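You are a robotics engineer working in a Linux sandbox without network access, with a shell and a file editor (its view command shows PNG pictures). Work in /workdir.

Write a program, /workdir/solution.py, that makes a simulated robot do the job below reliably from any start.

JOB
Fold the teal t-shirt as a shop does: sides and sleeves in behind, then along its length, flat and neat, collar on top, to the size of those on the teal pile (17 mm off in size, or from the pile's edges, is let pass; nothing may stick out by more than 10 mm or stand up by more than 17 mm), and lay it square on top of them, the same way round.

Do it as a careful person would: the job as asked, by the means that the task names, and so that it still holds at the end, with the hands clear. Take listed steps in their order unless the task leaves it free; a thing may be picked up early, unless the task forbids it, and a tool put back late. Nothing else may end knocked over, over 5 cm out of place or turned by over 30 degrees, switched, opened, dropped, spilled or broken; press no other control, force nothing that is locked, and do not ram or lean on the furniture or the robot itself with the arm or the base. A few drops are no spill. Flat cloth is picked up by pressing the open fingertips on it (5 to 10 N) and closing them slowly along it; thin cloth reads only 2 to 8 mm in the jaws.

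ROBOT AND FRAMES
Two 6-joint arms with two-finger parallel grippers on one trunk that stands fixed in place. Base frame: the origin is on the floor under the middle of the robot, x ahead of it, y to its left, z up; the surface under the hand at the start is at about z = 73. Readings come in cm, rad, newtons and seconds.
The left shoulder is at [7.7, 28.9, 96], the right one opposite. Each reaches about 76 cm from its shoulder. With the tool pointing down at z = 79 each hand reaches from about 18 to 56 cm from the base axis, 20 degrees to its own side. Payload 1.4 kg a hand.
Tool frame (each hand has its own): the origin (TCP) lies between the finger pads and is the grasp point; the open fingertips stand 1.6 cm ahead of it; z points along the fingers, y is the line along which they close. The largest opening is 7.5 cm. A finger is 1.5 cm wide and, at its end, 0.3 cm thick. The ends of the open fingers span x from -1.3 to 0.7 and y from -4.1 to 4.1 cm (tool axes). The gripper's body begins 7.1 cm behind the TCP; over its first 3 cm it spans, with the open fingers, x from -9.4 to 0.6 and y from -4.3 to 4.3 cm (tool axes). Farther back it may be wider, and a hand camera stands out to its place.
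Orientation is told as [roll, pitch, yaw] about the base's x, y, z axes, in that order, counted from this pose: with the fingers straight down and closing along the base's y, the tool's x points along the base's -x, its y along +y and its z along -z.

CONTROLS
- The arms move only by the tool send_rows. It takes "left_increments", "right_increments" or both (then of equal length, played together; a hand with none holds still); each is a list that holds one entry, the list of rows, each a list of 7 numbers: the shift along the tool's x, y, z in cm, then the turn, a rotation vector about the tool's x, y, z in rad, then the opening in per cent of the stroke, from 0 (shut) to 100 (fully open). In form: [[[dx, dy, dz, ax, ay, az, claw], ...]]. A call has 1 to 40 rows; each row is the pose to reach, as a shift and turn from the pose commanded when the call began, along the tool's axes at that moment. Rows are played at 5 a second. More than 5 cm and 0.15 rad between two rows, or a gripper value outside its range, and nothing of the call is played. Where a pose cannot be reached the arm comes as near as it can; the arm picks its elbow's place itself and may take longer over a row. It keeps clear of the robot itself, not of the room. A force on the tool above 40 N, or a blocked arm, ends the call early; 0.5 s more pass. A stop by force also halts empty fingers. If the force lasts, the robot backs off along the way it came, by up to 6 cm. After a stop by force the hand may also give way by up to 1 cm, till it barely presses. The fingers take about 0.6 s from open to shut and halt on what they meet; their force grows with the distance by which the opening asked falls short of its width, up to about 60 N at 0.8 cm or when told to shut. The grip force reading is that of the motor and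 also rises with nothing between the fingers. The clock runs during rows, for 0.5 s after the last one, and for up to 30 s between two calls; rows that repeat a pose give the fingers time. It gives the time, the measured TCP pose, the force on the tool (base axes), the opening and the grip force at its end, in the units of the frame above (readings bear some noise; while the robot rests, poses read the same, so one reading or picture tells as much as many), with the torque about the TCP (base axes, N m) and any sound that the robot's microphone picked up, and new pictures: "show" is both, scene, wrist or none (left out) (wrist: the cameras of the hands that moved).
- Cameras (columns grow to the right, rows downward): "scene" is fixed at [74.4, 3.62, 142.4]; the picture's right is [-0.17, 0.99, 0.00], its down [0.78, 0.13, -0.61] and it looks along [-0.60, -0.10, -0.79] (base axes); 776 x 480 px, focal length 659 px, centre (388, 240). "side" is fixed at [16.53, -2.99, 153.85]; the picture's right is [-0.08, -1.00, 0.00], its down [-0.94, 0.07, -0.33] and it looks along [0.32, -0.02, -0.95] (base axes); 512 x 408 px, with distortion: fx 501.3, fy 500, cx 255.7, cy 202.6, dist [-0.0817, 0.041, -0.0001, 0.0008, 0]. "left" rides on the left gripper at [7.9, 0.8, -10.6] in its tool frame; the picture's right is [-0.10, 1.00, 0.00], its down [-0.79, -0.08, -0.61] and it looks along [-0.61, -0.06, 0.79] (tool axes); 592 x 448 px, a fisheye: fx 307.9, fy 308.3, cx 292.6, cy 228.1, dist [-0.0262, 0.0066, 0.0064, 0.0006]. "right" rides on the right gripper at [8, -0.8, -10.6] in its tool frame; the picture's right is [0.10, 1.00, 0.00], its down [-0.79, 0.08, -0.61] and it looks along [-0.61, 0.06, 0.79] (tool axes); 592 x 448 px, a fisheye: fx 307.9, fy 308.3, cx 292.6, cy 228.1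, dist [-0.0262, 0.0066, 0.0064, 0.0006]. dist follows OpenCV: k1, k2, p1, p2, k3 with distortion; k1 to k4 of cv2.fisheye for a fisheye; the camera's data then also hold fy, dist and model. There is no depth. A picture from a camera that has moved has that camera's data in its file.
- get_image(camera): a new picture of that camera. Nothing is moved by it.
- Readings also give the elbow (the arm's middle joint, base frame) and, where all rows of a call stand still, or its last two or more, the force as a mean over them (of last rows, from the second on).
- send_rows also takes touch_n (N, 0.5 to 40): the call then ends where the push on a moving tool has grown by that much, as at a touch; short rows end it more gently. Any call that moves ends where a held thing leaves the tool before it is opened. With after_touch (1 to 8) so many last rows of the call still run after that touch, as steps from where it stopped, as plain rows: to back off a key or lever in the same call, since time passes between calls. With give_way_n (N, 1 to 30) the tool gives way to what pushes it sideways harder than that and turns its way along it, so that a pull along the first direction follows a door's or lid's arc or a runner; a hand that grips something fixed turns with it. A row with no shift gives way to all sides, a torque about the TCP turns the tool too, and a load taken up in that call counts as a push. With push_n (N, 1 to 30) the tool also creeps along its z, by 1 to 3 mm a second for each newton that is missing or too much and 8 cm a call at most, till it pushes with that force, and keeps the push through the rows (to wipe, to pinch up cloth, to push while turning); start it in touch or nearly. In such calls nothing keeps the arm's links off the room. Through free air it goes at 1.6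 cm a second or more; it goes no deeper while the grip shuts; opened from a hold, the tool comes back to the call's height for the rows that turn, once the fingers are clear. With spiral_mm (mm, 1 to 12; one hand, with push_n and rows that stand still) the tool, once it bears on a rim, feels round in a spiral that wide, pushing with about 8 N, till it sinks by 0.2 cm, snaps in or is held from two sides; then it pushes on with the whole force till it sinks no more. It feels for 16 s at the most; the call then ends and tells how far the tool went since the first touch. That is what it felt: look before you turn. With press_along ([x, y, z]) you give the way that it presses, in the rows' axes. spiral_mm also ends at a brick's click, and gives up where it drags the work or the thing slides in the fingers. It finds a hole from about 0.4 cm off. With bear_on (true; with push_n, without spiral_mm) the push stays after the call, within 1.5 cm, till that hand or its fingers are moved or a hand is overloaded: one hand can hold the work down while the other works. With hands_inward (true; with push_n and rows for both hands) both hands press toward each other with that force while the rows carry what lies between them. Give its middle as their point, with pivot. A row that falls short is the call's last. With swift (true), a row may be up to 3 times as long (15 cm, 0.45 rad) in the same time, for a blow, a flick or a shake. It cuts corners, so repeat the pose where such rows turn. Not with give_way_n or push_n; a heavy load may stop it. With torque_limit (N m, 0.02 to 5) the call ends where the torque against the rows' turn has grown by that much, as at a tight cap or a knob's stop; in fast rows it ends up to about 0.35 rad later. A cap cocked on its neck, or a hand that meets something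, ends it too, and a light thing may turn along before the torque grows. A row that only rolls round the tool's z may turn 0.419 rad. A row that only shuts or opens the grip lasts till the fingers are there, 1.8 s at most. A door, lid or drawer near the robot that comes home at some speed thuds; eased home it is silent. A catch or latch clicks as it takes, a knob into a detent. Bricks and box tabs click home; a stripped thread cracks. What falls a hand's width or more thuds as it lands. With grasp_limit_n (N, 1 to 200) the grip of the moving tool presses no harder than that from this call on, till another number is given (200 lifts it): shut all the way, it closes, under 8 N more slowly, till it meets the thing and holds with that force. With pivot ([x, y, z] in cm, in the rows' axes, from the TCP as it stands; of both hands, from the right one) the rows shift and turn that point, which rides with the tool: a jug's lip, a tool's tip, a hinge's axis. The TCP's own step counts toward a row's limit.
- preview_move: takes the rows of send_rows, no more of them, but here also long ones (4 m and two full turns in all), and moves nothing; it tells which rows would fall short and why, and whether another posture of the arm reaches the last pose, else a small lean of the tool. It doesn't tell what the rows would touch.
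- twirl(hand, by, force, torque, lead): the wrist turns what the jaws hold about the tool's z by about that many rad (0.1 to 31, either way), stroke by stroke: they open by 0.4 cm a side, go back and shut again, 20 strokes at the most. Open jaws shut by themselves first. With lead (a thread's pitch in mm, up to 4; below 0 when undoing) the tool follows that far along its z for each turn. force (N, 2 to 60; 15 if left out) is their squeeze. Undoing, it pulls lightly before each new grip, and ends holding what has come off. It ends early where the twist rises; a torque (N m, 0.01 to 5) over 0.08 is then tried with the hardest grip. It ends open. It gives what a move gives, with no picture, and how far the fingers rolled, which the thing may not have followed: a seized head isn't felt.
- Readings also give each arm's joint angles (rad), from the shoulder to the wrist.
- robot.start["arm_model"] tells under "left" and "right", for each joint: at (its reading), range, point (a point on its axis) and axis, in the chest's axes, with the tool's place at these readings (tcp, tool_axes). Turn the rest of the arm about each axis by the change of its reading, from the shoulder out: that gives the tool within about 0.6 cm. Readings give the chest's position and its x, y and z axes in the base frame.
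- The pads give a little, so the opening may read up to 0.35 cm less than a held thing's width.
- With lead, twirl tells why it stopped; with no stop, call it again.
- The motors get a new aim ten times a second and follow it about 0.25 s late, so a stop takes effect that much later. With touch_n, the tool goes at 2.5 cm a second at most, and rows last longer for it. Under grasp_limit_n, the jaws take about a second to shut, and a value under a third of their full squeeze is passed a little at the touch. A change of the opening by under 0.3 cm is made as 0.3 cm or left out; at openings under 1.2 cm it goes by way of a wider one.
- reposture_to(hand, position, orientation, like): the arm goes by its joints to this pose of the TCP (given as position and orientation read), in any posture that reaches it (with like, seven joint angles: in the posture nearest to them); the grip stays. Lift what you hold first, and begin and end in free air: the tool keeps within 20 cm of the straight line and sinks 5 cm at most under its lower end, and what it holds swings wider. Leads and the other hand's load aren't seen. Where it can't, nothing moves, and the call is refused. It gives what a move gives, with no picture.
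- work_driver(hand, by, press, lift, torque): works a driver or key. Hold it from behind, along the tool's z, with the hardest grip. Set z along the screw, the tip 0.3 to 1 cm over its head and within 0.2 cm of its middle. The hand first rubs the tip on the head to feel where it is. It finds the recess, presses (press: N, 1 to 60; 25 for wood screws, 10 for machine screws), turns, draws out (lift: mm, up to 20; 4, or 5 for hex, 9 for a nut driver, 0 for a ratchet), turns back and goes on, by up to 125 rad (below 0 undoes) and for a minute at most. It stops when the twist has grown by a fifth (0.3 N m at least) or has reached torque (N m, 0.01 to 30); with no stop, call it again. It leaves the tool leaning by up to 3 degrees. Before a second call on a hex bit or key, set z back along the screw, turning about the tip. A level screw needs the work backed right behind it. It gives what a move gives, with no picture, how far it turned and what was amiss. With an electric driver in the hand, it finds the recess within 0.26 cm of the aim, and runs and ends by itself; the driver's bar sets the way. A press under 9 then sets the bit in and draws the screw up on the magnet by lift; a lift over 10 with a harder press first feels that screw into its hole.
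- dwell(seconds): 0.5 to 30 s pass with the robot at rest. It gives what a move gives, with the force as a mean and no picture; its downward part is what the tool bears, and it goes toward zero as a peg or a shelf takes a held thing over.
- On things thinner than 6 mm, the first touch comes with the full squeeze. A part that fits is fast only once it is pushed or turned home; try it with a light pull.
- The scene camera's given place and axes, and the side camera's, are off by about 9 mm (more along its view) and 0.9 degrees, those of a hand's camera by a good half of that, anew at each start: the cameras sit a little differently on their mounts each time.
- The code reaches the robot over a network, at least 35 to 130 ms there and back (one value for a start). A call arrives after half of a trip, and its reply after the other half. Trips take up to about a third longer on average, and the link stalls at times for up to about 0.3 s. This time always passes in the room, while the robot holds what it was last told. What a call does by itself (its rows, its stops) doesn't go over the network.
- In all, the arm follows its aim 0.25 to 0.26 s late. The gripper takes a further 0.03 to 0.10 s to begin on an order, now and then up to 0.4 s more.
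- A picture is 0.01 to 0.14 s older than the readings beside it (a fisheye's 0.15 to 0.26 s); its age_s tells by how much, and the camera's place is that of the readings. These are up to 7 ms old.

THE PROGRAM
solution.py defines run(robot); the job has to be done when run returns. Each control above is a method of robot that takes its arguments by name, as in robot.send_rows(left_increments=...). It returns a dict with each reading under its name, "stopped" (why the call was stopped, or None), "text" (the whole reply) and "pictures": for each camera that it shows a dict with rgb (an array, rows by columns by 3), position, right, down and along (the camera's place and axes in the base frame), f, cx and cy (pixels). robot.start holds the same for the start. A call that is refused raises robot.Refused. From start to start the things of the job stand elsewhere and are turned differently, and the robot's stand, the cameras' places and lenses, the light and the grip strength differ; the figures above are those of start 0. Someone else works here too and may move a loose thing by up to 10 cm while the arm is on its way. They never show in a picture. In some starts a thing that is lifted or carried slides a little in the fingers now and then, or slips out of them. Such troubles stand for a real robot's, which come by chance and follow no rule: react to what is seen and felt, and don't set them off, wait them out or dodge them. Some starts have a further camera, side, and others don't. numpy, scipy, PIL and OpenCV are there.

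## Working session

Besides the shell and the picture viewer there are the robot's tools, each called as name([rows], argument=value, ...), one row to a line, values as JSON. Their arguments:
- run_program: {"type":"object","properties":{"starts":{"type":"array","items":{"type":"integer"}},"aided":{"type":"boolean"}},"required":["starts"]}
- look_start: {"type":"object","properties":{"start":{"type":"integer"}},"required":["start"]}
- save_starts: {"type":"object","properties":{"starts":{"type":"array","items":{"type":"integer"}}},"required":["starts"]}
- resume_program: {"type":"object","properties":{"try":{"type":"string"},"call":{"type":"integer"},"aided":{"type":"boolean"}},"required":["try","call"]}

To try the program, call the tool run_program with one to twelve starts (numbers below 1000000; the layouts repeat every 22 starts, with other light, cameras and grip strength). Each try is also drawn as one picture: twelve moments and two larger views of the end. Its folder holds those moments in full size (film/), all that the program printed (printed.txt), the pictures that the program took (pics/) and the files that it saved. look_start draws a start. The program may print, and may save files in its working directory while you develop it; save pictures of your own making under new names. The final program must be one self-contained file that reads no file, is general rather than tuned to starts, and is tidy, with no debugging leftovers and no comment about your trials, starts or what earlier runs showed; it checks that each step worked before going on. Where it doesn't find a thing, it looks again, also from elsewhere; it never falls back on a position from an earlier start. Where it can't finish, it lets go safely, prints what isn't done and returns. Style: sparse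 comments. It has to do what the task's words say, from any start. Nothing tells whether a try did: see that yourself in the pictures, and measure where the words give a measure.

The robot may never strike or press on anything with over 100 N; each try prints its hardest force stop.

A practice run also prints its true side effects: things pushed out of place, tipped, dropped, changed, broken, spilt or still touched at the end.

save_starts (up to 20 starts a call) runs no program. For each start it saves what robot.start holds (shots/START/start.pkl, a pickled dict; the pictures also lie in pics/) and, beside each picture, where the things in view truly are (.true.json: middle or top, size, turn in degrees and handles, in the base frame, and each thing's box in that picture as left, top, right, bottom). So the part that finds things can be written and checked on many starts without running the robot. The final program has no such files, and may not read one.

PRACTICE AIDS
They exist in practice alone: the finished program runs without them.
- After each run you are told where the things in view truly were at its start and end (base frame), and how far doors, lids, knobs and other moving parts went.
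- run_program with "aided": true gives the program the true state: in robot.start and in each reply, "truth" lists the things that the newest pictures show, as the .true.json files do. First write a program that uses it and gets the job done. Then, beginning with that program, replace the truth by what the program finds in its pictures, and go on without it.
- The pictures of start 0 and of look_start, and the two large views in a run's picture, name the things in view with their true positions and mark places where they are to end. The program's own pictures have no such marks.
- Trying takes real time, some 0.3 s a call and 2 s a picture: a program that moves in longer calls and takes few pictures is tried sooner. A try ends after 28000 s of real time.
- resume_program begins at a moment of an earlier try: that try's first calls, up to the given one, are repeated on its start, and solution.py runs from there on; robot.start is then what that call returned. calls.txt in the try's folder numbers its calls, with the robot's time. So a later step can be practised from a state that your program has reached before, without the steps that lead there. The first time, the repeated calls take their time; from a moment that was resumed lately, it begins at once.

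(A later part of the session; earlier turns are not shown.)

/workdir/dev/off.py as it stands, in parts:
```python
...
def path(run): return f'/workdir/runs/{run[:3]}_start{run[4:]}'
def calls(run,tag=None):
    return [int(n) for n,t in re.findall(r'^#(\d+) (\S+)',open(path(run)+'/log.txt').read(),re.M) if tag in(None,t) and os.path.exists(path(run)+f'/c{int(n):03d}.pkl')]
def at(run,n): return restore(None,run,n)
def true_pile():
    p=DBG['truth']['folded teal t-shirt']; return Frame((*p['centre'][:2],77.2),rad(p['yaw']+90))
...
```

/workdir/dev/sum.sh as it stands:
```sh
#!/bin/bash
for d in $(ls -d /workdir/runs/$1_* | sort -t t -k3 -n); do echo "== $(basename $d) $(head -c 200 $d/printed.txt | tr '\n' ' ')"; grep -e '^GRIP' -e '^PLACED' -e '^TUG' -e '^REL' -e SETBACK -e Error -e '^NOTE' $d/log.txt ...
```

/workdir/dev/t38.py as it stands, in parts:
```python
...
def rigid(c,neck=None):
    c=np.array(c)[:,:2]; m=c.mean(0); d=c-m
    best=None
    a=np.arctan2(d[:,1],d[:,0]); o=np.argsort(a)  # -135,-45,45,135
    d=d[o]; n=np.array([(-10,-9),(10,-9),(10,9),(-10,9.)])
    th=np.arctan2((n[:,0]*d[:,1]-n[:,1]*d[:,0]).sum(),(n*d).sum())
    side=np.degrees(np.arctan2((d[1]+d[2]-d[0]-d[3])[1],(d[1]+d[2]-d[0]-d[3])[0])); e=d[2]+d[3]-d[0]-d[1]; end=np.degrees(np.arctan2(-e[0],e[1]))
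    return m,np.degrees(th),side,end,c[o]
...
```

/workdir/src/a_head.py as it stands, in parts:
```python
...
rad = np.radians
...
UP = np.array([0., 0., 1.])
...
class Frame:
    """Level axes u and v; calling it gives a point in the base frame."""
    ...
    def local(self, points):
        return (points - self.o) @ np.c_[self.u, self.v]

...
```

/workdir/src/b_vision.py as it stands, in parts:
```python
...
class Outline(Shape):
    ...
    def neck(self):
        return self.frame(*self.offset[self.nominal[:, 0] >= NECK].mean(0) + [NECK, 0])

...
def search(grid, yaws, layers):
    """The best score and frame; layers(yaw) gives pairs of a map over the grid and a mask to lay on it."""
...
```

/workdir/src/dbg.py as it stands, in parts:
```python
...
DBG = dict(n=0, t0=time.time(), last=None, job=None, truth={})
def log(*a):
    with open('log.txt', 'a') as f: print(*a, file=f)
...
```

```bash
cd /workdir && bash dev/sum.sh 038
```

```text
== 038_start2 The shirt is folded and lies on the pile. 
GRIP [ 10.38 -28.65] -30.0 w [17.9, 20.0, 18.7]
PLACED tow [ 0.61 -0.27] -2.9 edges [-0.03  1.    0.98  0.43] | centre [-1.1, -0.2, 1.2] neck [11.3, 0.1, 0.3] top 3.5
PLACED pat [ 0.44 -0.04] -2.8 edges [0.15 0.86 0.96 0.54] | centre [-1.1, -0.2, 1.1] neck [11.2, 0.1, 0.3] top 2.9
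== 038_start128 The shirt is folded and lies on the pile. 
GRIP [ 11.73 -26.43] -29.4 w [17.0, 19.7, 19.9]
PLACED tow [ 1.51 -0.79] 1.8 edges [-0.31  1.74  3.23  0.04] | centre [0.7, -0.6, 1.2] neck [11.6, 0.5, -0.2] top 3.5
TUG 1 [[-8.0, 5.0], [-8.9, 5.8], [-9.9, 6.5]]
PLACED tug [ 1.01 -0.33] 1.3 edges [-0.28  1.24  2.13  0.38] | centre [-0.1, -0.0, 1.2] neck [11.1, 1.1, 0.1] top 3.5
TUG 1 [[-7.8, 5.5], [-8.6, 6.0], [-9.3, 6.4]]
PLACED tug [ 0.8  -0.18] 3.9 edges [-0.34  1.13  1.83  0.88] | centre [-0.6, 0.0, 1.2] neck [10.3, 1.8, 0.2] top 3.5
TUG -1 [[-8.2, -6.5], [-9.1, -5.9], [-9.9, -5.3]]
PLACED pat [ 0.46 -0.7 ] -2.3 edges [-0.3   1.79  0.74  0.08] | centre [-1.4, -0.8, 1.1] neck [9.5, 0.3, 0.2] top 3.1
== 038_start129 The shirt is folded and lies on the pile. 
GRIP [ 10.15 -27.77] -32.0 w [18.6, 18.8, 19.4]
PLACED tow [0.43 0.48] 1.9 edges [ 0.08 -0.21  1.29  1.07] | centre [-0.7, -0.2, 1.2] neck [10.0, -0.4, 0.6] top 3.4
PLACED pat [0.43 0.61] 2.1 edges [ 0.05 -0.31  1.26  1.26] | centre [-0.6, -0.2, 1.2] neck [10.1, -0.4, 0.6] top 3.3
== 038_start272 The shirt is folded and lies on the pile. 
GRIP [  9.15 -27.48] -33.6 w [19.3, 19.8, 17.0]
PLACED tow [-0.42  0.36] -0.7 edges [1.65 0.35 0.46 0.98] | centre [-2.5, -0.6, 1.1] neck [10.6, -0.5, 0.1] top 3.4
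PLACED pat [0.47 0.49] -0.3 edges [1.32 0.25 0.73 1.17] | centre [-2.5, -0.6, 1.1] neck [10.6, -0.5, 0.1] top 3.2
== 038_start286 Not done: the shirt lies on the pile, but an edge is 24 mm off 
GRIP [ 11.24 -27.2 ] -30.3 w [18.3, 19.9, 18.8]
PLACED tow [-0.22 -1.25] -5.6 edges [ 0.5   2.46  0.61 -0.63] | centre [-1.6, -1.3, 1.3] neck [10.1, -2.3, 0.1] top 3.6
PLACED pat [-0.31 -1.16] -5.4 edges [ 0.7   2.4   0.54 -0.64] | centre [-1.6, -1.3, 1.2] neck [10.1, -2.3, 0.1] top 3.3
SETBACK Impasse('the shirt lies on the pile, but an edge is 24 mm off')
== 038_start289 The shirt is folded and lies on the pile. 
GRIP [ 11.47 -26.76] -34.6 w [17.3, 19.1, 19.0]
PLACED tow [-0.48  0.04] -3.6 edges [ 0.73  0.52 -0.4   0.38] | centre [-2.2, 0.2, 1.2] neck [9.5, 0.3, 0.1] top 3.1
PLACED pat [-0.49  0.09] -3.3 edges [ 0.7   0.49 -0.35  0.47] | centre [-2.2, 0.2, 1.2] neck [9.6, 0.3, 0.1] top 3.0
== 038_start290 The shirt is folded and lies on the pile. 
GRIP [ 10.22 -26.94] -29.3 w [18.2, 19.6, 18.6]
PLACED tow [ 0.27 -0.45] -2.6 edges [0.38 1.14 0.94 0.08] | centre [-0.9, -0.5, 1.2] neck [10.9, -0.6, 0.1] top 3.0
PLACED pat [ 0.19 -0.35] -2.5 edges [0.43 1.12 0.91 0.19] | centre [-0.9, -0.5, 1.1] neck [10.8, -0.6, 0.1] top 3.0
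== 038_start292 The shirt is folded and lies on the pile. 
GRIP [  5.98 -29.16] -35.2 w [17.3, 19.0, 18.5]
PLACED tow [ 0.17 -0.48] -2.8 edges [0.44 1.47 0.92 0.65] | centre [-1.0, -0.5, 1.1] neck [10.5, -0.3, 0.1] top 3.9
PLACED pat [ 0.05 -0.12] -2.4 edges [0.5  1.27 0.83 0.94] | centre [-1.0, -0.5, 1.0] neck [10.4, -0.4, 0.1] top 3.5
== 038_start295 The shirt is folded and lies on the pile. 
GRIP [  9.85 -28.15] -38.3 w [19.1, 20.8, 19.1]
PLACED tow [0.76 0.17] -0.3 edges [-0.32  0.92  1.25  1.63] | centre [-0.8, 0.3, 1.1] neck [11.1, -0.7, 0.1] top 3.4
PLACED pat [0.67 0.33] -0.1 edges [-0.25  0.72  1.13  1.73] | centre [-0.8, 0.3, 1.1] neck [11.0, -0.7, 0.1] top 3.2
== 038_start296 The shirt is folded and lies on the pile. 
GRIP [ 11.25 -27.12] -30.3 w [19.0, 19.5, 19.9]
PLACED tow [ 0.37 -0.93] -3.2 edges [ 0.67  2.57  1.58 -0.05] | centre [0.3, -1.0, 1.2] neck [11.3, -1.9, -0.1] top 3.5
TUG 1 [[-7.1, 6.2], [-7.7, 6.7], [-8.4, 7.2]]
PLACED tug [ 0.37 -0.8 ] -1.1 edges [0.48 2.06 1.25 0.21] | centre [-0.3, -0.7, 1.2] neck [10.8, -1.0, 0.1] top 3.7
TUG 1 [[-8.6, 6.0], [-9.1, 6.6], [-9.5, 7.1]]
PLACED tug [ 0.25 -0.53] -0.6 edges [0.44 1.71 1.01 0.54] | centre [-0.8, -0.5, 1.2] neck [10.3, -0.7, 0.1] top 3.6
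PLACED pat [ 0.09 -0.24] -0.1 edges [0.53 1.45 0.83 0.92] | centre [-0.8, -0.5, 1.1] neck [10.3, -0.6, 0.1] top 3.6
== 038_start297 The shirt is folded and lies on the pile. 
GRIP [  5.21 -28.62] -36.0 w [19.0, 19.5, 19.5]
PLACED tow [-0.13 -0.37] -2.5 edges [0.56 1.8  0.37 0.36] | centre [-1.1, -0.7, 1.2] neck [10.2, 0.1, 0.1] top 3.7
PLACED pat [ 0.   -0.04] -1.6 edges [0.57 1.34 0.81 0.98] | centre [-1.1, -0.7, 1.1] neck [10.2, 0.1, 0.1] top 3.1
== 038_start306 The shirt is folded and lies on the pile. 
GRIP [  9.4  -27.52] -30.3 w [18.7, 20.1, 18.4]
PLACED tow [0.29 0.12] -0.4 edges [0.05 0.91 0.95 1.06] | centre [-1.0, -0.3, 1.2] neck [11.0, 0.6, 0.1] top 3.3
PLACED pat [0.4  0.09] 0.3 edges [-0.06  1.02  1.03  1.1 ] | centre [-1.0, -0.4, 1.1] neck [10.8, 0.5, 0.1] top 3.1
```

```bash
cd /workdir && for f in src/x7.py src/x8.py src/x9.py src/x10.py src/x11.py; do echo "=== $f"; cut -c1-170 $f | head -60; done; ls runs | cut -c1-3 | uniq -c | tr '\n' ' '
```

```text
=== src/x7.py


def state(J, tag):
    P = J.pile; t, p = _truth(), _truth('folded teal t-shirt'); f = lambda x: ((np.array(x) - P.o) @ np.c_[P.u, P.v, UP]).round(1).tolist()
    log('STATE', tag, 'tip', f(J.hands['left'].pose()[0]), 'c', f(t['centre']), 'corners', f(t['corners']), 'hem', f(t['own_corners'][:2]), 'top', round(t['top_z'] - 77.2
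def beside(robot, run, n):
    J = restore(robot, run, n - 1); v0 = J.views[0]; J = restore(robot, run, n); v0.arm = J.hands['left']; views = [v0, J.views[0]]
    packet = find_shirt(views, J.pile, ['packet']).fit(views, (30, 15, 8, 4, 3), (0.3, 1.)); J.hands['left'].adopt(views[-1])
    J.pattern = chest(v0, packet.middle()); J.overview_errors = J.pile_errors; state(J, 'beside')
    return J, packet
def watch(J):
    P = J.pile
    J.hands.go({'right': [Step(np.array([min(P.o[0], 44), min(P.o[1] - 48, 4), TABLE + 14]), tool(rad(70), (-rad(5), -rad(25))), 7.5)]}, 4, 0.14)
def tow2(J, packet, gap, keys, chunks, count=24):
    arm, P = J.hands['left'], J.pile
    S = packet.middle(); u = packet.end(S, 0) + 9.7
    half = (packet.edge(CENTRE + u, 1) + packet.edge(CENTRE + u, -1)) / 2
    jaws = S(u, half + 0.8 - gap / 2); R0 = arm.leaning(jaws, lambda t: S.tool(-t, 9))
    J.hands.go({'left': [Step(jaws + 8 * UP, R0, gap), Step(jaws + 5 * UP)]}, 4)
    J.pinch({'left': (jaws, -S.v, R0)}, gap, 8, 0.2, 1.)
    arm.errors = J.pile_errors
    u0, v0 = P.local(arm.goal.tip); v1 = half + 2.7 - gap
    way = curve(keys(u0, v0, u, v1), count)
    path = [Step(P(u, v, z), blend(R0, P.tool(-10, tilt), k), 0.) for v, z, k, u, tilt in way]
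    for a, b in zip([0] + chunks, chunks + [count]):
        J.hands.play({'left': path[a:b], 'right': [J.hands['right'].goal]}, holding=['left'], look=True); state(J, b)
    tip = arm.goal.tip + 4 * P.v
    J.hands.go({'left': [Step(gap=2.5), Step(), Step(tip + 2.2 * UP), Step(tip - 3 * P.v + 9 * UP)]}, 1.5)
    F = J.placed(); log('PLACED', round(float(F.score), 2), P.local(F.o), np.degrees(F.yaw - P.yaw).round(1)); state(J, 'end'); rel()
    return F
def experiment(robot):
    J, packet = beside(robot, '026_0', 42); DBG['both'] = True; h = 7.5
    tow2(J, packet, 4.5, lambda u0, v0, u, v1: [(v0, -2.9, 0, u0, 40), (v0 + 1.5, 1.3, 0.4, u0, 40), (-15, 4.3, 0.8, (u0 + 2 * u) / 3, 40), (-5, h - 1.5, 1, u, 40), (v1 -
=== src/x8.py


def report(J, tag, more=True):
    F = J.placed(); log('PLACED', tag, round(float(F.score), 2), J.pile.local(F.o), np.degrees(F.yaw - J.pile.yaw).round(1)); state(J, tag); rel()
    if more: J.hover(J.pile, [(-3, -7, 15), (-3, 7, 15)])
    return F
def state(J, tag):
    P = J.pile; t, p = _truth(), _truth('folded teal t-shirt'); f = lambda x: ((np.array(x) - P.o) @ np.c_[P.u, P.v, UP]).round(1).tolist()
    log('STATE', tag, 'c', f(t['centre']), 'corners', f(t['corners']), 'neck', f(t['neck']), 'hem', f(t['own_corners'][:2]), 'top', round(t['top_z'] - 77.2, 1), 'pile', f
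def pat(J, F, spots, z0=1.2):
    arm = J.hands['left']; arm.errors = J.pile_errors
    for u, v in spots:
        R = arm.leaning(F(u, v), lambda t: F.tool(-t), 0)
        J.hands.go({'left': [Step(F(u, v, 6), R, 0.)]}, 4)
        J.hands.go({'left': [Step(F(u, v, z0)), Step(push=2.), Step(push=2.), Step(F(u, v, 6))]}, 1.2)
def experiment(robot):
    k = START // 22
    TUNE.update(end_hem=[-0.2, -1.2][k % 2], high=[7., 6.][k // 2 % 2], push=[5, 3.5][k // 6 % 2])
    TUNE.update([dict(gap=4.5, tilts=(18, 35)), dict(gap=5.5, tilts=(12, 35)), dict(gap=6.5, tilts=(10, 35), grip=14)][k % 3]); log(TUNE)
    J = Job(robot); J.placed0 = J.placed; J.placed = lambda: None; J.do(); J.placed = J.placed0
    try: F = report(J, 'tow')
    except Impasse: state(J, 'wrecked'); return
    pat(J, F, [(-8.5, 6.5), (-8.5, -6.5), (-2, 6.5), (-2, -6.5)]); report(J, 'pat')
=== src/x9.py


def state(J, tag):
    P = J.pile; t, p = _truth(), _truth('folded teal t-shirt'); f = lambda x: ((np.array(x) - P.o) @ np.c_[P.u, P.v, UP]).round(1).tolist()
    log('STATE', tag, 'c', f(t['centre']), 'corners', f(t['corners']), 'neck', f(t['neck']), 'hem', f(t['own_corners'][:2]), 'top', round(t['top_z'] - 77.2, 1), 'pile', f
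def report(J, tag):
    F = J.placed(); log('PLACED', tag, J.pile.local(F.o), np.degrees(F.yaw - J.pile.yaw).round(1)); state(J, tag); rel(); return F
def upright(J, F, tip, turn=0):
    arm = J.hands['left']
    for t in sorted(range(-45, 31, 3), key=abs):
        R = mat(rad(t) * (F.u * 0 + np.cross(UP, F.u))) @ F.tool(0, 0, turn) if turn == 0 else F.tool(0, 0, turn) @ mat([0, rad(t), 0])
        if (tip + R @ arm.lens)[0] > 19 and arm.reaches(tip, R, 1.5): return R
    log('no posture'); return F.tool(0, 0, turn)
def pat(J, F, spots, z0=1.2):
    for u, v in spots:
        R = upright(J, F, F(u, v, 3))
        J.hands.go({'left': [Step(F(u, v, 6), R, 0.)]}, 4)
        J.hands.go({'left': [Step(F(u, v, z0)), Step(push=2.), Step(push=2.), Step(F(u, v, 6))]}, 1.2)
def tug(J, F, kind, s):
    H = J.hands; arm = H['left']; gap = 4.6
    if kind == 'push':
        a, b = F(-9.3, -s * 12.5, 0.), F(-9.3, -s * 7.5, 0.); R = upright(J, F, a)
        H.go({'left': [Step(a + 9 * UP, R, 0.), Step(a + 4 * UP)]}, 4); H.go({'left': [Step(a), Step(b), Step(b), Step(b - s * 1.5 * F.v), Step(b - s * 2 * F.v + 6 * UP)]
    if kind == 'crease':
        middle, into, shift = F(-11.45 - 0.8 + gap / 2, -s * 5.5, -0.3), F.u, -2.5 * F.u + 2.5 * s * F.v
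        azimuth = np.arctan2(*arm.outward(middle)[1::-1]); R = upright(J, F, middle, 90 if F.yaw < azimuth else -90)
    else:
        middle, into, shift = F(-7., s * (9.2 + 0.8 - gap / 2), -0.3), -s * F.v, 3.2 * s * F.v; R = upright(J, F, middle)
    H.go({'left': [Step(middle + 10 * UP, R, gap), Step(middle + 4.5 * UP)]}, 4, 0.14)
    J.pinch({'left': (middle, into, R)}, gap, 5, 0.2, 1.); tip = arm.goal.tip
    H.go({'left': [Step(tip + 2 * UP), Step(tip + shift + 2 * UP), Step(tip + shift + 0.7 * UP)]}, 0.8, holding=['left'], look=True)
    tip = arm.goal.tip
    H.go({'left': [Step(tip - 1.5 * into, gap=4.), Step(tip - 3.5 * into + 2.5 * UP), Step(tip - 2.5 * into + 7 * UP)]}, 1.2)
_tow0 = Job.tow
def _tow(self, u, v):
    P = self.pile; log('GRIP', u, v, self.print_offset)
    self.hands.go({'right': [Step(np.array([min(P.o[0], 44), min(P.o[1] - 52, 0), TABLE + 20]), tool(rad(75), (-rad(5), -rad(22))), 7.5)]}, 4.5, 0.14); _tow0(self, u, v)
Job.tow = _tow
_lw0 = lifted_whole
def lifted_whole(*a): r = _lw0(*a); log('WHOLE', r); return r
def experiment(robot):
    k = START // 22
    TUNE.update(rise=[0.35, 0.65][k % 2], gap=[6.3, 7.2][k // 2 % 2], balance=[9.0, 9.8][(k // 4 + k) % 2], chunks=[8, 14, 19, 23, 27]); log(TUNE)
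    J = Job(robot); J.do()
    try:
        F = report(J, 'tow')
        for kind in [('crease', 'side', 'push'), ('side', 'push', 'crease'), ('push', 'crease', 'side')][k % 3]:
            s = 1 if F.yaw > J.pile.yaw else -1
            if kind == 'crease' and F(-11.45, -s * 5.5)[0] < 25: continue
            try: tug(J, F, kind, s)
            except Setback: J.recover()
            F = report(J, f'{kind}{s:+d}')
        pat(J, F, [(-8.5, 6.5), (-8.5, -6.5), (-2, 6.5), (-2, -6.5)]); report(J, 'pat')
    except Impasse: state(J, 'wrecked')
=== src/x10.py


def state(J, tag):
    P = J.pile; t, p = _truth(), _truth('folded teal t-shirt'); f = lambda x: ((np.array(x) - P.o) @ np.c_[P.u, P.v, UP]).round(1).tolist()
    log('STATE', tag, 'c', f(t['centre']), 'corners', f(t['corners']), 'neck', f(t['neck']), 'hem', f(t['own_corners'][:2]), 'top', round(t['top_z'] - 77.2, 1), 'pile', f
def report(J, tag):
    F = J.placed(); log('PLACED', tag, J.pile.local(F.o), np.degrees(F.yaw - J.pile.yaw).round(1)); state(J, tag); rel(); return F
def upright(J, F, tip, turn=0):
    arm = J.hands['left']
    for t in sorted(range(-45, 31, 3), key=abs):
        R = mat(rad(t) * (F.u * 0 + np.cross(UP, F.u))) @ F.tool(0, 0, turn) if turn == 0 else F.tool(0, 0, turn) @ mat([0, rad(t), 0])
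        if (tip + R @ arm.lens)[0] > 19 and arm.reaches(tip, R, 1.5): return R
    log('no posture'); return F.tool(0, 0, turn)
def pat(J, F, spots, z0=1.2):
    for u, v in spots:
        R = upright(J, F, F(u, v, 3))
        J.hands.go({'left': [Step(F(u, v, 6), R, 0.)]}, 4)
        J.hands.go({'left': [Step(F(u, v, z0)), Step(push=2.), Step(push=2.), Step(F(u, v, 6))]}, 1.2)
def tug(J, F):
    H = J.hands; arm = H['left']; P = J.pile; rho = 8.
    com = np.array([-1.7, 0]); want = np.r_[F.local(P(*com)) - com, rho * (P.yaw - F.yaw)]; plans = []
    for name, side, angle, pin in (('L', 1, 45, (-8.8, 6.8)), ('R', -1, 45, (-8.8, -6.8)), ('l', 1, 0, (-3., 6.)), ('r', -1, 0, (-3., -6.))):
        r = np.array(pin) - com; a = rad(side * (90 + angle) + np.array([-70, 70]))
        A = np.array([np.cos(a), np.sin(a), (r[0] * np.sin(a) - r[1] * np.cos(a)) / rho]); x, rest = nnls(A, want); t = A @ x
        plans.append((rest + 0.25 * (angle == 0), name, side, angle, pin, t, t[:2] + t[2] / rho * np.array([-r[1], r[0]])))
    rest, name, side, angle, pin, t, d = min(plans, key=lambda p: p[0])
    log('TUG', name, 'want', want, 'plan', t[:2], np.degrees(t[2] / rho).round(1), 'move', d)
    if np.linalg.norm(t) < 0.5: return None
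    K = F.at(*pin, -0.2, side * rad(angle)); d = d + 0.4 * unit(d); move = d[0] * F.u + d[1] * F.v
    lean = arm.least(K.o, lambda t: K.rolled(-t, 0), -6, 36)
    J.scoop(K, side, lean, 4.6, 0.); tip = arm.goal.tip
    H.go({'left': [Step(tip + 0.5 * move + 0.5 * UP), Step(tip + move, mat(t[2] / rho * UP) @ arm.goal.R)]}, 0.6, rest=1, holding=['left'])
    J.let_go(side * K.v, TUNE['iron'] * side * F.v); return name
_tow0 = Job.tow
def _tow(self, packet):
    P = self.pile; S = packet.middle(); log('GRIP', P.local(S.o), np.degrees(S.yaw - P.yaw).round(1), np.array(self.print_offset))
    self.hands.go({'right': [Step(np.array([min(P.o[0], 44), min(P.o[1] - 56, -6), TABLE + 22]), tool(rad(65), (-rad(5), -rad(22))), 7.5)]}, 4.5, 0.14); _tow0(self, packe
Job.tow = _tow
VAR = {0: (90, 3.5, 6, 30), 25: (45, 4, 6, 14), 48: (45, 5, 4.5, 14), 77: (45, 5, 6, 30), 100: (90, 3.5, 4.5, 30), 129: (0, 4, 6, 30), 149: (45, 4, 4.5, 14), 175: (45, 4,
       184: (45, 5, 4.5, 30), 207: (45, 3.2, 6, 30), 235: (45, 3.2, 4.5, 30), 247: (45, 4, 4.5, 30)}
def experiment(robot):
    TUNE.update(zip(('angle', 'bite', 'high', 'roll'), VAR[START]), iron=[3., 1.][START // 22 % 2], chunks=[11, 20, 30]); log(TUNE)
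    J = Job(robot); J.do()
    try:
        F = report(J, 'tow')
        for i in range(2):
            try: name = tug(J, F)
            except Setback: name = 'setback'; J.recover()
            if not name: break
            F = report(J, name)
    except Impasse: state(J, 'wrecked')
def mock_patch(M):
    global state, rel
    state = lambda *a: None; rel = lambda: None
    Job.top = lambda s, v, base: base.at(1.2, [-1.5, 1.5][START % 2], PACKET_HEIGHT, 0.1) if base is s.pile else base.at(0, 0, PACKET_HEIGHT)
=== src/x11.py


def note(J, packet, tag):
    P = J.pile; M = packet.middle(); C = P.local(packet.frame(*packet.corners.T))
    log('PLACED', tag, P.local(M.o), np.degrees(M.yaw - P.yaw).round(1), 'edges', np.r_[-C.min(0), C.max(0)] - [HALF_LENGTH, HALF_WIDTH] * 2); rel()
_look0 = Job.look_on_pile
def _look(self):
    try: packet = _look0(self)
    except Setback: rel(); raise
    note(self, packet, DBG.get('tag')); return packet
Job.look_on_pile = _look
_draw0 = Job.draw
def _draw(self, pin, side, keys):
    DBG['tag'] = 'tow' if len(keys) > 3 else 'tug'; log('TUG' if len(keys) == 3 else 'WAY', side, np.array(keys)[:, :2].round(1).tolist()); _draw0(self, pin, side, keys)
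Job.draw = _draw
_tow0 = Job.tow
def _tow(self, packet):
    P = self.pile; S = packet.middle(); log('GRIP', P.local(S.o), np.degrees(S.yaw - P.yaw).round(1), 'w', [round(float(packet.edge(u, 1) + packet.edge(u, -1)), 1) for u 
Job.tow = _tow
_pat0 = Job.pat
def _pat(self, spots):
    groups = [spots[:2], spots[2:]] if START % 2 else [spots[2:], spots[:2]]
    for i, g in enumerate(groups):
        _pat0(self, g); DBG['tag'] = 'pat-crease' if len(g) == 2 else 'pat-middle'
        if i == 0: self.look_on_pile()
Job.pat = _pat
SQUARE = 0.9
def mock_patch(M):
    global rel
    rel = lambda: None
      1 003       4 004       8 005       6 006      12 007       4 008       8 009      12 010       1 011       1 012       1 013       1 014       1 015       1 016       1 017       1 018       1 019      12 020      12 021       1 022      12 023      12 024      12 025      12 026       1 027       1 028       1 029      12 030      12 031       1 032       1 033      12 034      12 035      12 036      12 037      12 038 
```

```bash
cd /workdir && grep -n -i -e 'nudge' -e 'slide' src/x*.py | cut -c1-200; ls dev | tr '\n' ' '; cat src/x13.py | head -12 | cut -c1-200; grep -n '^#' runs/038_start286/log.txt | tail -32 | cut -c1-100; tail -5 runs/038_start286/calls.txt | cut -c1-200; wc -l runs/038_start286/calls.txt
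```

```text
src/x4.py:23:            S = shirt.axis(CREASE, 42); T = about(S, 33.2, (42, 2), 0.); slide1(J, S, T, 33.2, -90)
src/x5.py:16:def slide1(J, A, B, turn, push=5, gap=7.4, z=0.6):
src/x5.py:29:    H = J.hands; gap, out, slide = 4.6, 0.8, 7.
src/x5.py:44:    hem = shirt.end(S, 0) + slide; end, crease = hem + 1.2, hem + 21; paths = {}
src/x5.py:53:    shirt.frame = Frame(shirt.frame.o + slide * S.u, shirt.frame.yaw); shirt.used = (shirt.mix @ shirt.nominal)[:, 0] < 13
src/x5.py:56:    log('slide', slide + off @ S.u)
src/x5.py:63:    if not two: slide1(J, Frame(S(u, 0), S.yaw), Frame(S(u - d - 0.6, 0), S.yaw), 0, 4, z=0.3)
src/x5.py:84:    if abs(A.yaw) < 1: slide1(J, A, B, 0)
src/x5.py:85:    else: slide1(J, Frame(A.o, A.yaw % (2 * np.pi) - 2 * np.pi), B, 55)
src/x5.py:120:        A = middle(shirt); A = Frame(A.o, A.yaw % (2 * np.pi)); B = Frame((42, 2, TABLE), 0.); slide1(J, A, B, -120)
src/x5.py:123:    P = J.pile; slide1(J, P, Frame(P(0, 1.5), P.yaw + rad(5)), 0, 3); final(J, ((0, 0, 19),))
src/x6.py:31:    if test == 0: J.hands['left'].errors = J.pile_errors; J.slide(F, F.at(0, 0, 0, -rad(20) * np.sign(F.yaw - J.pile.yaw))); F = report(J, 'spin20')
src/x6.py:32:    if test == 1: J.hands['left'].errors = J.pile_errors; J.slide(F, F.at(0, 2.5)); F = report(J, 'slide 0,2.5')
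src/xb.py:13:def slide2(J, frames, spots, z, push=3):
src/xb.py:15:    above, slide = {}, {}
src/xb.py:25:        slide[h] = [Step(p + (clearance(R0, 0.6) + z[h] + dz) * UP, R0, 0.6) for dz in (2.2, 1.4, 0.7, 0)]
src/xb.py:28:            slide[h].append(Step(F(*spot, clearance(R, 0.6) + z[h]), R, 0.6, push))
src/xb.py:29:    J.hands.go(above, 4); J.hands.play(slide)
src/xb.py:35:        slide2(J, frames[a:a + 13], {'left': (36, 0), 'right': (9, 0)}, {'left': 0.5, 'right': 0.3})
src/xb.py:41:        slide2(J, frames[a:a + 10], {h: tuple(F.local(m + SIGN[h] * d)) for h in HANDS}, {h: 0.6 for h in HANDS})
src/xb.py:43:def slide1(J, S, T, uc, turn, push=5, gap=7.4, z=0.6):
src/xb.py:58:    H = J.hands; gap, v = 4.5, 7.0; slide, top = (2.5, 8.) if low else (6.5, 17.)
src/xb.py:65:    hem = F.local(S(shirt.end(S, 0), 0))[0]; end, crease = hem + 2.7 - 3.6 - slide, 22 - slide
src/xb.py:72:    return Frame(F(-slide, 0), F.yaw)
src/xb.py:95:    slide1(J, S, T, uc, 0)
a_head_034.py a_head_035.py a_head_036.py a_head_037.py b_vision_030.py b_vision_031.py b_vision_034.py base8.py base9.py c_job_026.py c_job_030.py c_job_031.py c_job_034.py c_job_035.py c_job_036.py c_job_037.py c_job_old.py cam.py caps.npy col.py e1.py e2.py e3.py e4.py e5.py e6.py e7.py e8.py f1.py f2.py g1.py g2.py g3.py g4.py k1.py k2.py k3.py kin.py l1.py lib0.py lib1.py lib2.py m.png m.py m1.png m2.png mall.sh mock.py mock2.py o.png o1.py off.py p.py pp.py q.py r1.py r2.py r3.py r4.py r5.py r9.py seq.py sheet.py sheet_a.png sheet_b.png sheet_c.png sheet_d.png sol_e8.py solution_031.py sum.sh t1.py t10.py t11.py t12.py t13.py t14.py t15.py t16.py t17.py t18.py t19.py t20.py t21.py t22.py t23.py t24.py t25.py t26.py t27.py t28.py t29.py t30.py t31.py t32.py t33.py t34.py t35.py t36.py t37.py t38.py t39.py t40.py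 t41.py t42.py t43.py t44.py t45.py t46.py t47.py t48.py t49.py t50.py top.py tr.py tr2.py tr3.py v1.py v2.py v3.py v4.py vis0.py x1.py x2.py x3.py x4.py 

def note(J, packet, tag):
    P = J.pile; M = packet.middle(); C = P.local(packet.frame(*packet.corners.T))
    log('PLACED', tag, P.local(M.o), np.degrees(M.yaw - P.yaw).round(1), 'edges', np.r_[-C.min(0), C.max(0)] - [HALF_LENGTH, HALF_WIDTH] * 2); rel()
_look0 = Job.look_on_pile
def _look(self):
    try: packet = _look0(self)
    except Setback: rel(); raise
    note(self, packet, DBG.get('tag')); return packet
Job.look_on_pile = _look
_draw0 = Job.draw
207:#41 slide t=119.9 real=823  
210:#42 slide t=123.0 real=827  
213:#43 slide t=127.6 real=881  
215:#44 slide t=132.3 real=948  
217:#45 slide t=133.7 real=962  
219:#46 hover t=136.9 real=966  
222:#47 hover t=138.9 real=969  
225:#48 hover t=141.2 real=972  
233:#49 survey t=142.7 real=973  
235:#50 hover t=145.7 real=977  
238:#51 hover t=147.9 real=981  
249:#52 scoop t=150.3 real=983  
251:#53 scoop t=152.9 real=1009  
253:#54 scoop t=154.9 real=1037  
255:#55 scoop t=156.8 real=1070  
257:#56 scoop t=157.8 real=1087  
259:#57 draw t=161.7 real=1135  
261:#58 draw t=165.4 real=1179  
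263:#59 draw t=168.4 real=1207  
265:#60 hover t=171.0 real=1210  
275:#61 pat t=172.6 real=1212  
277:#62 pat t=175.8 real=1232  
279:#63 pat t=177.0 real=1234  
281:#64 pat t=180.2 real=1254  
283:#65 pat t=182.1 real=1255  
285:#66 pat t=185.3 real=1277  
287:#67 pat t=188.3 real=1280  
289:#68 pat t=191.5 real=1301  
291:#69 hover t=194.2 real=1305  
302:#70 let_go t=196.8 real=1308  
304:#71 let_go t=199.2 real=1311  
306:#72 go_home t=201.0 real=1316  
68 191.5 s send_rows
69 194.2 s send_rows
70 196.8 s send_rows
71 199.2 s send_rows
72 201.0 s send_rows
72 runs/038_start286/calls.txt
```

```bash
cd /workdir && sed -n 20,35p src/x6.py | cut -c1-220; grep -l 'slide 0,2.5' runs/*/log.txt; for f in $(grep -l -e 'slide 0,2.5' -e spin20 runs/*/log.txt); do echo $f; grep -e '^PLACED' -e '^REL' -e '^STATE' $f | cut -c1-230; done
```

```text
    J.pinch({'left': (jaws, -F.v, R)}, gap, 7, 0.2, 1.)
    J.hands.go({'left': [Step(arm.goal.tip + 0.5 * shift + 0.7 * UP), Step(arm.goal.tip + shift + 0.4 * UP)]}, 1, holding=['left'])
    tip = arm.goal.tip + 3 * F.v
    J.hands.go({'left': [Step(gap=2.5), Step(), Step(tip + 2.2 * UP), Step(tip - 3 * F.v + 9 * UP)]}, 1.5)
def experiment(robot):
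    k = START // 22
    TUNE.update([dict(last=130, land=2.4, sweep=4.), dict(last=130, land=3., sweep=4.5, spread=1.1), dict(first=52, last=105, land=2.4, sweep=4.)][k % 3])
    TUNE.update(balance=[9.7, 9.3, 10.1][k // 3 % 3], high=[8.5, 7.5][k % 2], look=True); log(TUNE)
    J = Job(robot); J.do(); F = J.final; log('PLACED tow', round(float(F.score), 2), J.pile.local(F.o), np.degrees(F.yaw - J.pile.yaw).round(1)); rel()
    J.hover(J.pile, [(-4, -8, 13)])
    test = k % 4
    if test == 0: J.hands['left'].errors = J.pile_errors; J.slide(F, F.at(0, 0, 0, -rad(20) * np.sign(F.yaw - J.pile.yaw))); F = report(J, 'spin20')
    if test == 1: J.hands['left'].errors = J.pile_errors; J.slide(F, F.at(0, 2.5)); F = report(J, 'slide 0,2.5')
    if test == 2: pull(J, F, -7, 2.5 * F.v); F = report(J, 'pull -7 2.5')
    if test == 3: pull(J, F, 3, 2.5 * F.v); F = report(J, 'pull 3 2.5')
    pat(J, F); report(J, 'pat')
runs/026_start129/log.txt
runs/026_start207/log.txt
runs/026_start0/log.txt
PLACED tow 0.8 [0.24 0.49] 3.0
REL centre [-1.2, -3.5, 1.2] corners [[-11.3, 4.5, 0.7], [-9.7, -13.7, 0.5], [11.2, -10.9, 0.6], [6.2, 6.9, 0.5]] neck [9.4, -0.5, 0.2] hem [[5.8, 1.0, 0.9], [7.3, -7.8, 0.9]] top 4.9
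PLACED spin20 0.8 [ 0.17 -0.03] 2.0
REL centre [-1.2, -3.6, 1.1] corners [[-11.2, 4.5, 0.7], [-9.9, -13.6, 0.4], [10.9, -11.1, 0.7], [6.9, 6.8, 0.5]] neck [9.5, -0.7, 0.1] hem [[6.1, 1.0, 0.8], [7.3, -7.8, 0.9]] top 4.4
PLACED pat 0.76 [-0.06 -0.28] 0.0
REL centre [-1.3, -3.7, 0.9] corners [[-11.4, 4.4, 0.2], [-10.4, -13.6, -0.5], [10.8, -11.6, 0.2], [8.0, 6.8, 0.7]] neck [9.6, -1.2, 0.2] hem [[6.1, 0.8, 0.7], [7.3, -8.2, 0.9]] top 3.3
runs/026_start100/log.txt
PLACED tow 0.67 [1.16 2.23] 16.0
REL centre [-0.9, -1.8, 1.3] corners [[6.8, 11.1, 1.2], [-11.1, 5.7, 0.9], [-8.7, -12.3, 1.4], [11.5, -8.3, 1.2]] neck [10.2, 2.0, 0.1] hem [[6.1, 6.4, 0.8], [7.2, -6.3, 0.7]] top 4.7
PLACED spin20 0.68 [1.25 1.87] 15.0
REL centre [-0.8, -1.8, 1.2] corners [[7.3, 11.0, 1.1], [-11.1, 5.8, 0.9], [-8.7, -12.3, 1.6], [11.4, -8.3, 1.5]] neck [10.4, 1.8, 0.1] hem [[6.3, 6.3, 0.9], [7.2, -6.3, 0.7]] top 4.8
PLACED pat 0.64 [-2.48  0.42] 13.0
REL centre [-0.8, -2.8, 0.9] corners [[8.0, 9.8, 2.2], [-11.1, 5.1, 0.7], [-9.2, -12.6, -0.8], [11.4, -9.7, 1.9]] neck [10.6, -0.1, 0.1] hem [[6.7, 6.0, 0.9], [7.5, -7.8, 0.8]] top 3.1
runs/026_start129/log.txt
PLACED tow 0.44 [-0.47  0.26] 29.0
REL centre [-1.0, -7.8, 0.1] corners [[7.4, 2.7, 0.7], [-5.4, 5.8, 1.1], [-9.4, -15.9, -1.7], [0.0, -22.9, -2.9]] neck [9.9, -3.1, 0.3] hem [[7.3, -12.2, -2.0], [1.2, -20.8, -2.1]] top 5.0
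PLACED slide 0,2.5 0.48 [-1.91  1.51] -14.0
REL centre [-1.2, -7.4, 0.1] corners [[7.0, 3.5, 0.7], [-5.7, 5.9, 1.2], [-8.3, -17.3, -1.2], [0.1, -22.8, -2.9]] neck [9.8, -2.3, 0.3] hem [[7.4, -12.0, -1.7], [1.2, -20.7, -2.2]] top 5.1
PLACED pat 0.4 [-2.27  1.08] -18.0
REL centre [-1.3, -7.6, -0.2] corners [[-3.6, 6.8, 0.6], [-10.8, -13.2, 0.8], [-0.3, -23.2, -2.9], [11.9, -7.2, -0.3]] neck [9.8, -2.2, 0.3] hem [[7.2, -12.3, -2.1], [0.7, -21.3, -1.8]] top 4.1
runs/026_start184/log.txt
PLACED tow 0.5 [1.98 1.03] 13.0
REL centre [-0.8, -6.7, 0.4] corners [[-5.0, 6.6, 1.7], [-8.2, -16.5, -2.3], [-0.3, -23.7, -3.0], [6.2, 9.1, 0.0]] neck [6.7, -1.1, 0.1] hem [[5.3, -10.9, -3.9], [3.7, -18.1, -2.8]] top 5.8
PLACED spin20 0.51 [2.25 0.73] 13.0
REL centre [-0.7, -6.7, 0.3] corners [[-4.2, 6.7, 1.5], [-7.7, -17.1, -3.0], [-0.3, -23.7, -3.0], [7.5, 8.8, 0.1]] neck [6.7, -1.3, 0.1] hem [[5.3, -10.9, -4.0], [3.7, -18.1, -2.8]] top 5.4
PLACED pat 0.48 [ 1.71 -0.09] 8.0
REL centre [-0.9, -6.9, -0.1] corners [[-1.7, 8.3, 0.8], [-9.8, -15.1, -1.8], [-0.5, -23.8, -3.0], [7.5, 8.9, 0.1]] neck [6.8, -1.4, 0.1] hem [[5.2, -10.9, -4.0], [3.6, -18.3, -2.8]] top 4.3
runs/026_start207/log.txt
PLACED tow 0.71 [-1.3  -0.84] -9.0
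REL centre [-3.0, -4.1, 0.7] corners [[7.1, 5.0, 0.1], [-12.2, 4.8, 1.2], [-12.8, -13.2, -2.0], [9.6, -11.9, -0.6]] neck [9.5, -3.9, 0.3] hem [[4.4, 0.1, 1.1], [4.6, -9.7, 0.5]] top 4.0
PLACED slide 0,2.5 0.7 [-1.4  -0.53] -9.0
REL centre [-3.0, -3.8, 0.8] corners [[7.1, 5.2, 0.1], [-12.4, 4.9, 1.0], [-12.7, -13.2, -1.7], [9.7, -11.6, 0.0]] neck [9.5, -3.5, 0.3] hem [[4.4, 0.4, 1.1], [4.6, -9.4, 0.6]] top 3.9
PLACED pat 0.71 [-1.61 -0.35] -9.0
REL centre [-3.0, -3.8, 0.7] corners [[7.1, 5.3, 0.1], [-12.9, 4.6, 0.1], [-12.7, -13.1, -2.1], [9.7, -11.6, 0.0]] neck [9.5, -3.5, 0.3] hem [[4.4, 0.4, 1.0], [4.6, -9.4, 0.6]] top 2.9
```

```bash
cd /workdir && cat > dev/t51.py <<'E'
exec(open('/workdir/dev/off.py').read())
import ast
exec(open('/workdir/dev/t38.py').read().split('for run in')[0].split('import ast')[1])
rows=[]
for run in sum((runs(r) for r in sys.argv[1].split(',')),[]):
    T=open(path(run)+'/log.txt').read(); tw=[int(n) for n in re.findall(r'^#(\d+) (?:tow|draw)',T,re.M)]
    if not tw: continue
    hs=calls(run,'hover'); b=[n for n in hs if n<tw[0]][-1]; a=[n for n in hs if n>tw[0]]
    if not a: continue
    J=at(run,b); Q=true_pile(); P=J.pile; t=DBG['truth']['teal t-shirt']; m0,th0,s0,e0,c0=rigid(Q.local(np.array(t['corners']))); n0_=Q.local(np.array(t['neck'])); com0=Q.local(np.array(t['centre']))
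    J=at(run,a[0]); t=DBG['truth']['teal t-shirt']; m,th,s,e,c=rigid(Q.local(np.array(t['corners']))); neck=Q.local(np.array(t['neck'])); com=Q.local(np.array(t['centre'])); hem=Q.local(np.array(t['own_corners'][:2]))
    w=np.array(ast.literal_eval(re.search(r'^WAY 1 (.*)',T,re.M).group(1)))
    L={int(n):(np.array(p.split(),float),np.array(er.split(),float),ast.literal_eval(F),float(ww)) for n,p,er,F,ww in re.findall(r'^#(\d+) .*\n +l \[(.*?)\] err \[(.*?)\].* F (\[.*?\]) w (\S+)',T,re.M)}
    n0=tw[0]; n1=[n for n in tw if n<a[0]][-2]; M=np.c_[P.u,P.v,UP]
    far=(c[1,1]+c[2,1])/2; near=(c[0,1]+c[3,1])/2
    pin0=Frame((*w[0],0),rad(th0)).local(np.r_[c0[3],0])
    print(run.ljust(8),'mid',P.local(L[n0][0]).round(1),(L[n0][1]@M).round(1),'end',(L[n1][1]@M).round(1),'w %.2f'%L[n1][3],'pileerr',Q.local(P.o).round(1),'%.1f'%((np.degrees(P.yaw-Q.yaw)+180)%360-180),'| far %.1f neck %.1f hem %.1f near %.1f com'%(far,neck[1],hem[:,1].mean(),near),com.round(1),'way',w[2:,1])
    rows.append(dict(run=run,far=far,neck=neck[1],near=near,comv=com[1],comu=com[0],mid_u=(L[n0][1]@M)[0],mid_v=(L[n0][1]@M)[1],mid_z=(L[n0][1]@M)[2],end_v=(L[n1][1]@M)[1],w=L[n1][3],pe_u=Q.local(P.o)[0],pe_v=Q.local(P.o)[1],pe_yaw=(np.degrees(P.yaw-Q.yaw)+180)%360-180,
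        u0=m0[0],v0=m0[1],th0=th0,k3u=w[3][0],k3v=w[3][1],k5v=w[5][1],pin_u=pin0[0],pin_v=pin0[1],px=Q.o[0],py=Q.o[1],pyaw=(np.degrees(Q.yaw)+180)%360-180))
pickle.dump(rows,open('/workdir/dev/tows.pkl','wb'))
E
python3 dev/t51.py 036,037,038 | cut -c1-220
```

```text
036_2    mid [5.2 0.1] [-0.1  0.   0.3] end [-0.1 -0.4  0.2] w 0.74 pileerr [-0.2  0. ] 1.3 | far 1.6 neck 2.0 hem 0.8 near -0.1 com [-1.7  0.7] way [0.8 5.5 7.  7.5]
036_45   mid [4.8 1.5] [-0.2  0.1 -0.7] end [-0.1 -0.3  0.2] w 0.76 pileerr [-0.1 -0.1] 0.5 | far -0.5 neck 0.1 hem 0.2 near 0.1 com [-2.4  0.3] way [1.4 6.1 7.6 8.1]
036_73   mid [5.1 0.5] [-0.3  0.  -0.7] end [ 0.3 -0.5  0.2] w 0.86 pileerr [-0.1  0. ] 0.1 | far -0.3 neck -0.7 hem -2.8 near 0.8 com [-2.2  0.1] way [1.3 6.  7.5 8. ]
036_77   mid [5.5 0.5] [-0.5 -0.3 -0.8] end [ 0.7 -0.4  0.6] w 0.70 pileerr [0.4 0.6] 0.8 | far 0.5 neck 0.4 hem -0.7 near 0.5 com [-2.3  0.1] way [2.2 6.9 8.1 8.4]
036_124  mid [5.7 1. ] [0.  0.  0.1] end [ 0.5 -0.6 -0. ] w 0.61 pileerr [0.  0.2] 0.9 | far -0.9 neck -1.7 hem -1.5 near -0.2 com [-2.3 -0.5] way [1.6 6.3 7.5 7.8]
036_128  mid [5.5 1. ] [-0.2  0.1 -0.2] end [ 1.  -0.7 -0.1] w 0.62 pileerr [-0.8  1.1] 0.2 | far -0.9 neck -1.0 hem -1.9 near 0.3 com [-0.7 -0.3] way [1.3 6.  7.2 7.6]
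036_269  mid [4.9 0.3] [-0.3 -0.3  0.2] end [ 0.  -0.5  0.2] w 0.45 pileerr [ 0.1 -0.1] -0.0 | far -0.2 neck -0.1 hem -1.3 near -0.0 com [-1.1 -0.4] way [1.1 5.8 7.3 7.8]
036_272  mid [5.8 0.4] [-0.1  0.1 -0.1] end [-0.1 -0.5  0.1] w 0.71 pileerr [-0.2 -0.1] 0.7 | far -1.1 neck -1.6 hem -1.7 near -0.1 com [-1.6 -0.9] way [1.5 6.2 7.4 7.7]
036_277  mid [5.1 0.2] [-0.2  0.1 -0.3] end [ 0.1 -0.2 -0.1] w 0.90 pileerr [0.3 0.5] 1.0 | far -0.0 neck 1.1 hem -1.7 near 0.3 com [-2.9 -0.1] way [1.  5.7 7.2 7.7]
036_281  mid [5.4 1.4] [-0.2 -0.2  0.2] end [ 0.6 -1.   0.2] w 0.56 pileerr [-0.5  0.2] 0.4 | far -0.4 neck -1.2 hem -1.8 near -0.4 com [-0.8 -0.6] way [2.  6.7 7.9 8.3]
036_283  mid [5.1 0.1] [-0.1 -0.  -0.2] end [ 0.1 -0.2  0.3] w 0.65 pileerr [-0.3 -0.3] 0.1 | far -0.4 neck -1.8 hem -1.5 near 0.0 com [-2.5 -0.3] way [0.8 5.5 7.  7.5]
036_285  mid [5.2 1.2] [-0.3 -0.1  0.4] end [-0.  -0.8  0. ] w 0.74 pileerr [-0.1  0.4] 0.9 | far 0.3 neck 0.6 hem -1.1 near 0.5 com [-2.3  0.1] way [1.4 6.1 7.2 7.6]
037_286  mid [ 5.6 -0.1] [0.2 0.1 0.2] end [ 0.4 -0.7  0. ] w 0.55 pileerr [-0.   0.1] 0.3 | far -1.9 neck -2.3 hem -4.3 near -0.4 com [-1.1 -1.5] way [0.8 5.5 7.  7.5]
037_289  mid [4.9 0.8] [-0.3  0.1 -0.1] end [ 0.3 -0.4  0.2] w 0.77 pileerr [-0.4 -0.1] 0.1 | far 0.8 neck 1.5 hem 0.4 near 0.3 com [-1.9  0.4] way [1.  5.7 7.2 7.7]
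037_290  mid [ 5.1 -0. ] [-0.2 -0.2  0.1] end [ 0.4 -0.7  0. ] w 0.50 pileerr [0.1 0.1] -0.1 | far -2.7 neck -2.5 hem -5.1 near -0.9 com [-1.3 -1.9] way [1.1 5.8 7.3 7.8]
037_292  mid [ 5.3 -1.4] [-0.2 -0.  -0.6] end [ 0.2 -0.4  0.3] w 0.77 pileerr [ 0.5 -0.3] 1.1 | far -1.4 neck -2.4 hem -8.1 near 0.3 com [-2.3 -1.1] way [-0.3  4.4  5.9  6.4]
037_293  mid [5.2 0.1] [-0.2  0.1 -0.7] end [ 0.3 -0.5  0.2] w 0.63 pileerr [-0.2 -0.1] 0.0 | far -0.6 neck -1.3 hem -1.6 near -0.5 com [-2.5 -0.3] way [1.1 5.8 7.3 7.8]
037_295  mid [5.1 0.4] [ 0.  -0.1  0.2] end [ 0.2 -0.5  0.4] w 0.46 pileerr [-0.2 -0.7] 0.1 | far -0.5 neck -1.1 hem -2.3 near -0.0 com [-2.5 -0.3] way [0.6 5.3 6.8 7.3]
037_296  mid [4.9 0.5] [-0.2  0.1 -0. ] end [ 0.6 -0.7  0.1] w 0.68 pileerr [0.2 0.4] -0.4 | far -1.8 neck -2.0 hem -3.0 near -0.2 com [-1.1 -1.1] way [0.9 5.6 7.1 7.6]
037_297  mid [ 5.1 -0.8] [-0.5  0.2 -0.9] end [ 0.8 -0.3  0.5] w 0.66 pileerr [0.4 0.6] 0.6 | far 0.2 neck 0.3 hem -0.2 near 0.9 com [-2.4  0.1] way [0.6 5.3 6.8 7.3]
037_298  mid [ 4.8 -0. ] [-0.6  0.  -0.7] end [ 0.6 -0.4  0.3] w 0.74 pileerr [0.2 0.3] 0.7 | far -0.3 neck 0.3 hem -1.2 near 0.3 com [-2.8  0. ] way [1.4 6.1 7.6 8.1]
037_301  mid [5.  0.4] [-0.3 -0.1 -0.6] end [ 0.4 -0.5  0.3] w 0.66 pileerr [ 0.3 -0.6] 0.5 | far 0.1 neck -0.1 hem -1.7 near 0.8 com [-2.2  0.2] way [1.2 5.9 7.4 7.9]
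037_302  mid [ 5.3 -0.1] [-0.1 -0.1  0.2] end [-0.  -0.4  0.5] w 0.55 pileerr [-0.2 -0.6] 0.3 | far -0.6 neck -1.1 hem -0.9 near -0.0 com [-2.7 -0.2] way [1.1 5.8 7.3 7.8]
037_306  mid [4.8 0.7] [-0.4  0.1 -0.2] end [-0.  -0.3  0.2] w 0.66 pileerr [-0.2  0.2] 0.5 | far 0.8 neck 0.5 hem 0.2 near 0.0 com [-1.9  0. ] way [1.1 5.8 7.3 7.8]
038_2    mid [ 6.4 -0.3] [-0.1 -0.2  0.2] end [ 0.3 -0.4  0. ] w 0.85 pileerr [-0.2 -0.1] 1.4 | far 0.0 neck 0.1 hem -1.2 near -0.1 com [-1.1 -0.2] way [1.  5.7 6.9 7.3]
038_128  mid [6.  0.1] [-0.3  0.   0.1] end [ 0.5 -0.9  0.1] w 0.90 pileerr [-0.8  1. ] 0.2 | far -0.0 neck 0.6 hem 0.9 near -0.9 com [ 0.6 -0.5] way [0.9 5.6 6.8 7.2]
038_129  mid [6.3 0.5] [-0.   0.  -0.4] end [ 0.2 -0.3  0.3] w 0.62 pileerr [-0.4 -0.3] -0.1 | far 1.0 neck 0.0 hem 0.9 near -0.3 com [-0.9  0.1] way [1.4 6.1 7.3 7.7]
038_272  mid [5.7 1.6] [-0.4  0.  -0.7] end [ 0.  -0.3  0.1] w 0.50 pileerr [-0.2 -0.2] 0.7 | far 1.0 neck 0.7 hem -0.4 near 0.1 com [-2.8 -0.1] way [1.7 6.4 7.6 8. ]
038_286  mid [5.8 1. ] [-0.2 -0.   0.1] end [ 0.3 -0.6 -0.1] w 0.75 pileerr [-0.1  0.1] 0.4 | far -1.5 neck -2.3 hem -2.5 near -0.5 com [-1.6 -1.3] way [1.2 5.9 7.1 7.4]
038_289  mid [5.9 0.7] [-0.1 -0.   0.1] end [ 0.4 -0.3  0.2] w 0.59 pileerr [-0.3 -0.1] 0.1 | far -0.2 neck 0.3 hem -0.4 near 0.7 com [-2.2  0.2] way [0.9 5.6 6.8 7.2]
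038_290  mid [5.9 1.2] [-0.3  0.2  0.6] end [-0.  -0.5  0.3] w 0.65 pileerr [ 0.1 -0. ] 0.0 | far -0.6 neck -0.6 hem -1.0 near -0.1 com [-0.9 -0.5] way [1.4 6.1 7.3 7.6]
038_292  mid [ 6.8 -1.8] [-0.1  0.2 -0.6] end [ 0.2 -0.4  0.2] w 0.69 pileerr [ 0.4 -0.4] 1.0 | far -0.7 neck -0.3 hem -7.7 near -0.2 com [-1.  -0.5] way [0.8 5.5 6.7 7. ]
038_295  mid [6.4 0.6] [ 0.1 -0.   0.2] end [ 0.3 -0.5  0.2] w 0.63 pileerr [-0.2 -0.7] 0.2 | far 0.3 neck -0.7 hem -2.2 near 0.2 com [-0.8  0.3] way [1.5 6.2 7.4 7.7]
038_296  mid [6.2 0.7] [-0.2 -0.1  0.1] end [ 0.9 -0.7  0. ] w 0.65 pileerr [0.1 0.5] -0.3 | far -1.3 neck -1.9 hem -1.5 near -0.6 com [ 0.3 -1. ] way [1.8 6.5 7.7 8. ]
038_297  mid [ 6.4 -0.3] [-0.3  0.1 -0.8] end [ 0.7 -0.4  0.5] w 0.62 pileerr [0.4 0.6] 0.6 | far -0.2 neck 0.5 hem -1.2 near 0.7 com [-1.3 -0.5] way [1.8 6.5 7.7 8.1]
038_306  mid [6.2 1.2] [-0.1  0.1 -0.6] end [ 0.2 -0.5  0.1] w 0.69 pileerr [-0.1  0.3] 0.6 | far 0.3 neck 1.0 hem -0.9 near -0.3 com [-1.1 -0.1] way [1.6 6.3 7.5 7.9]
```

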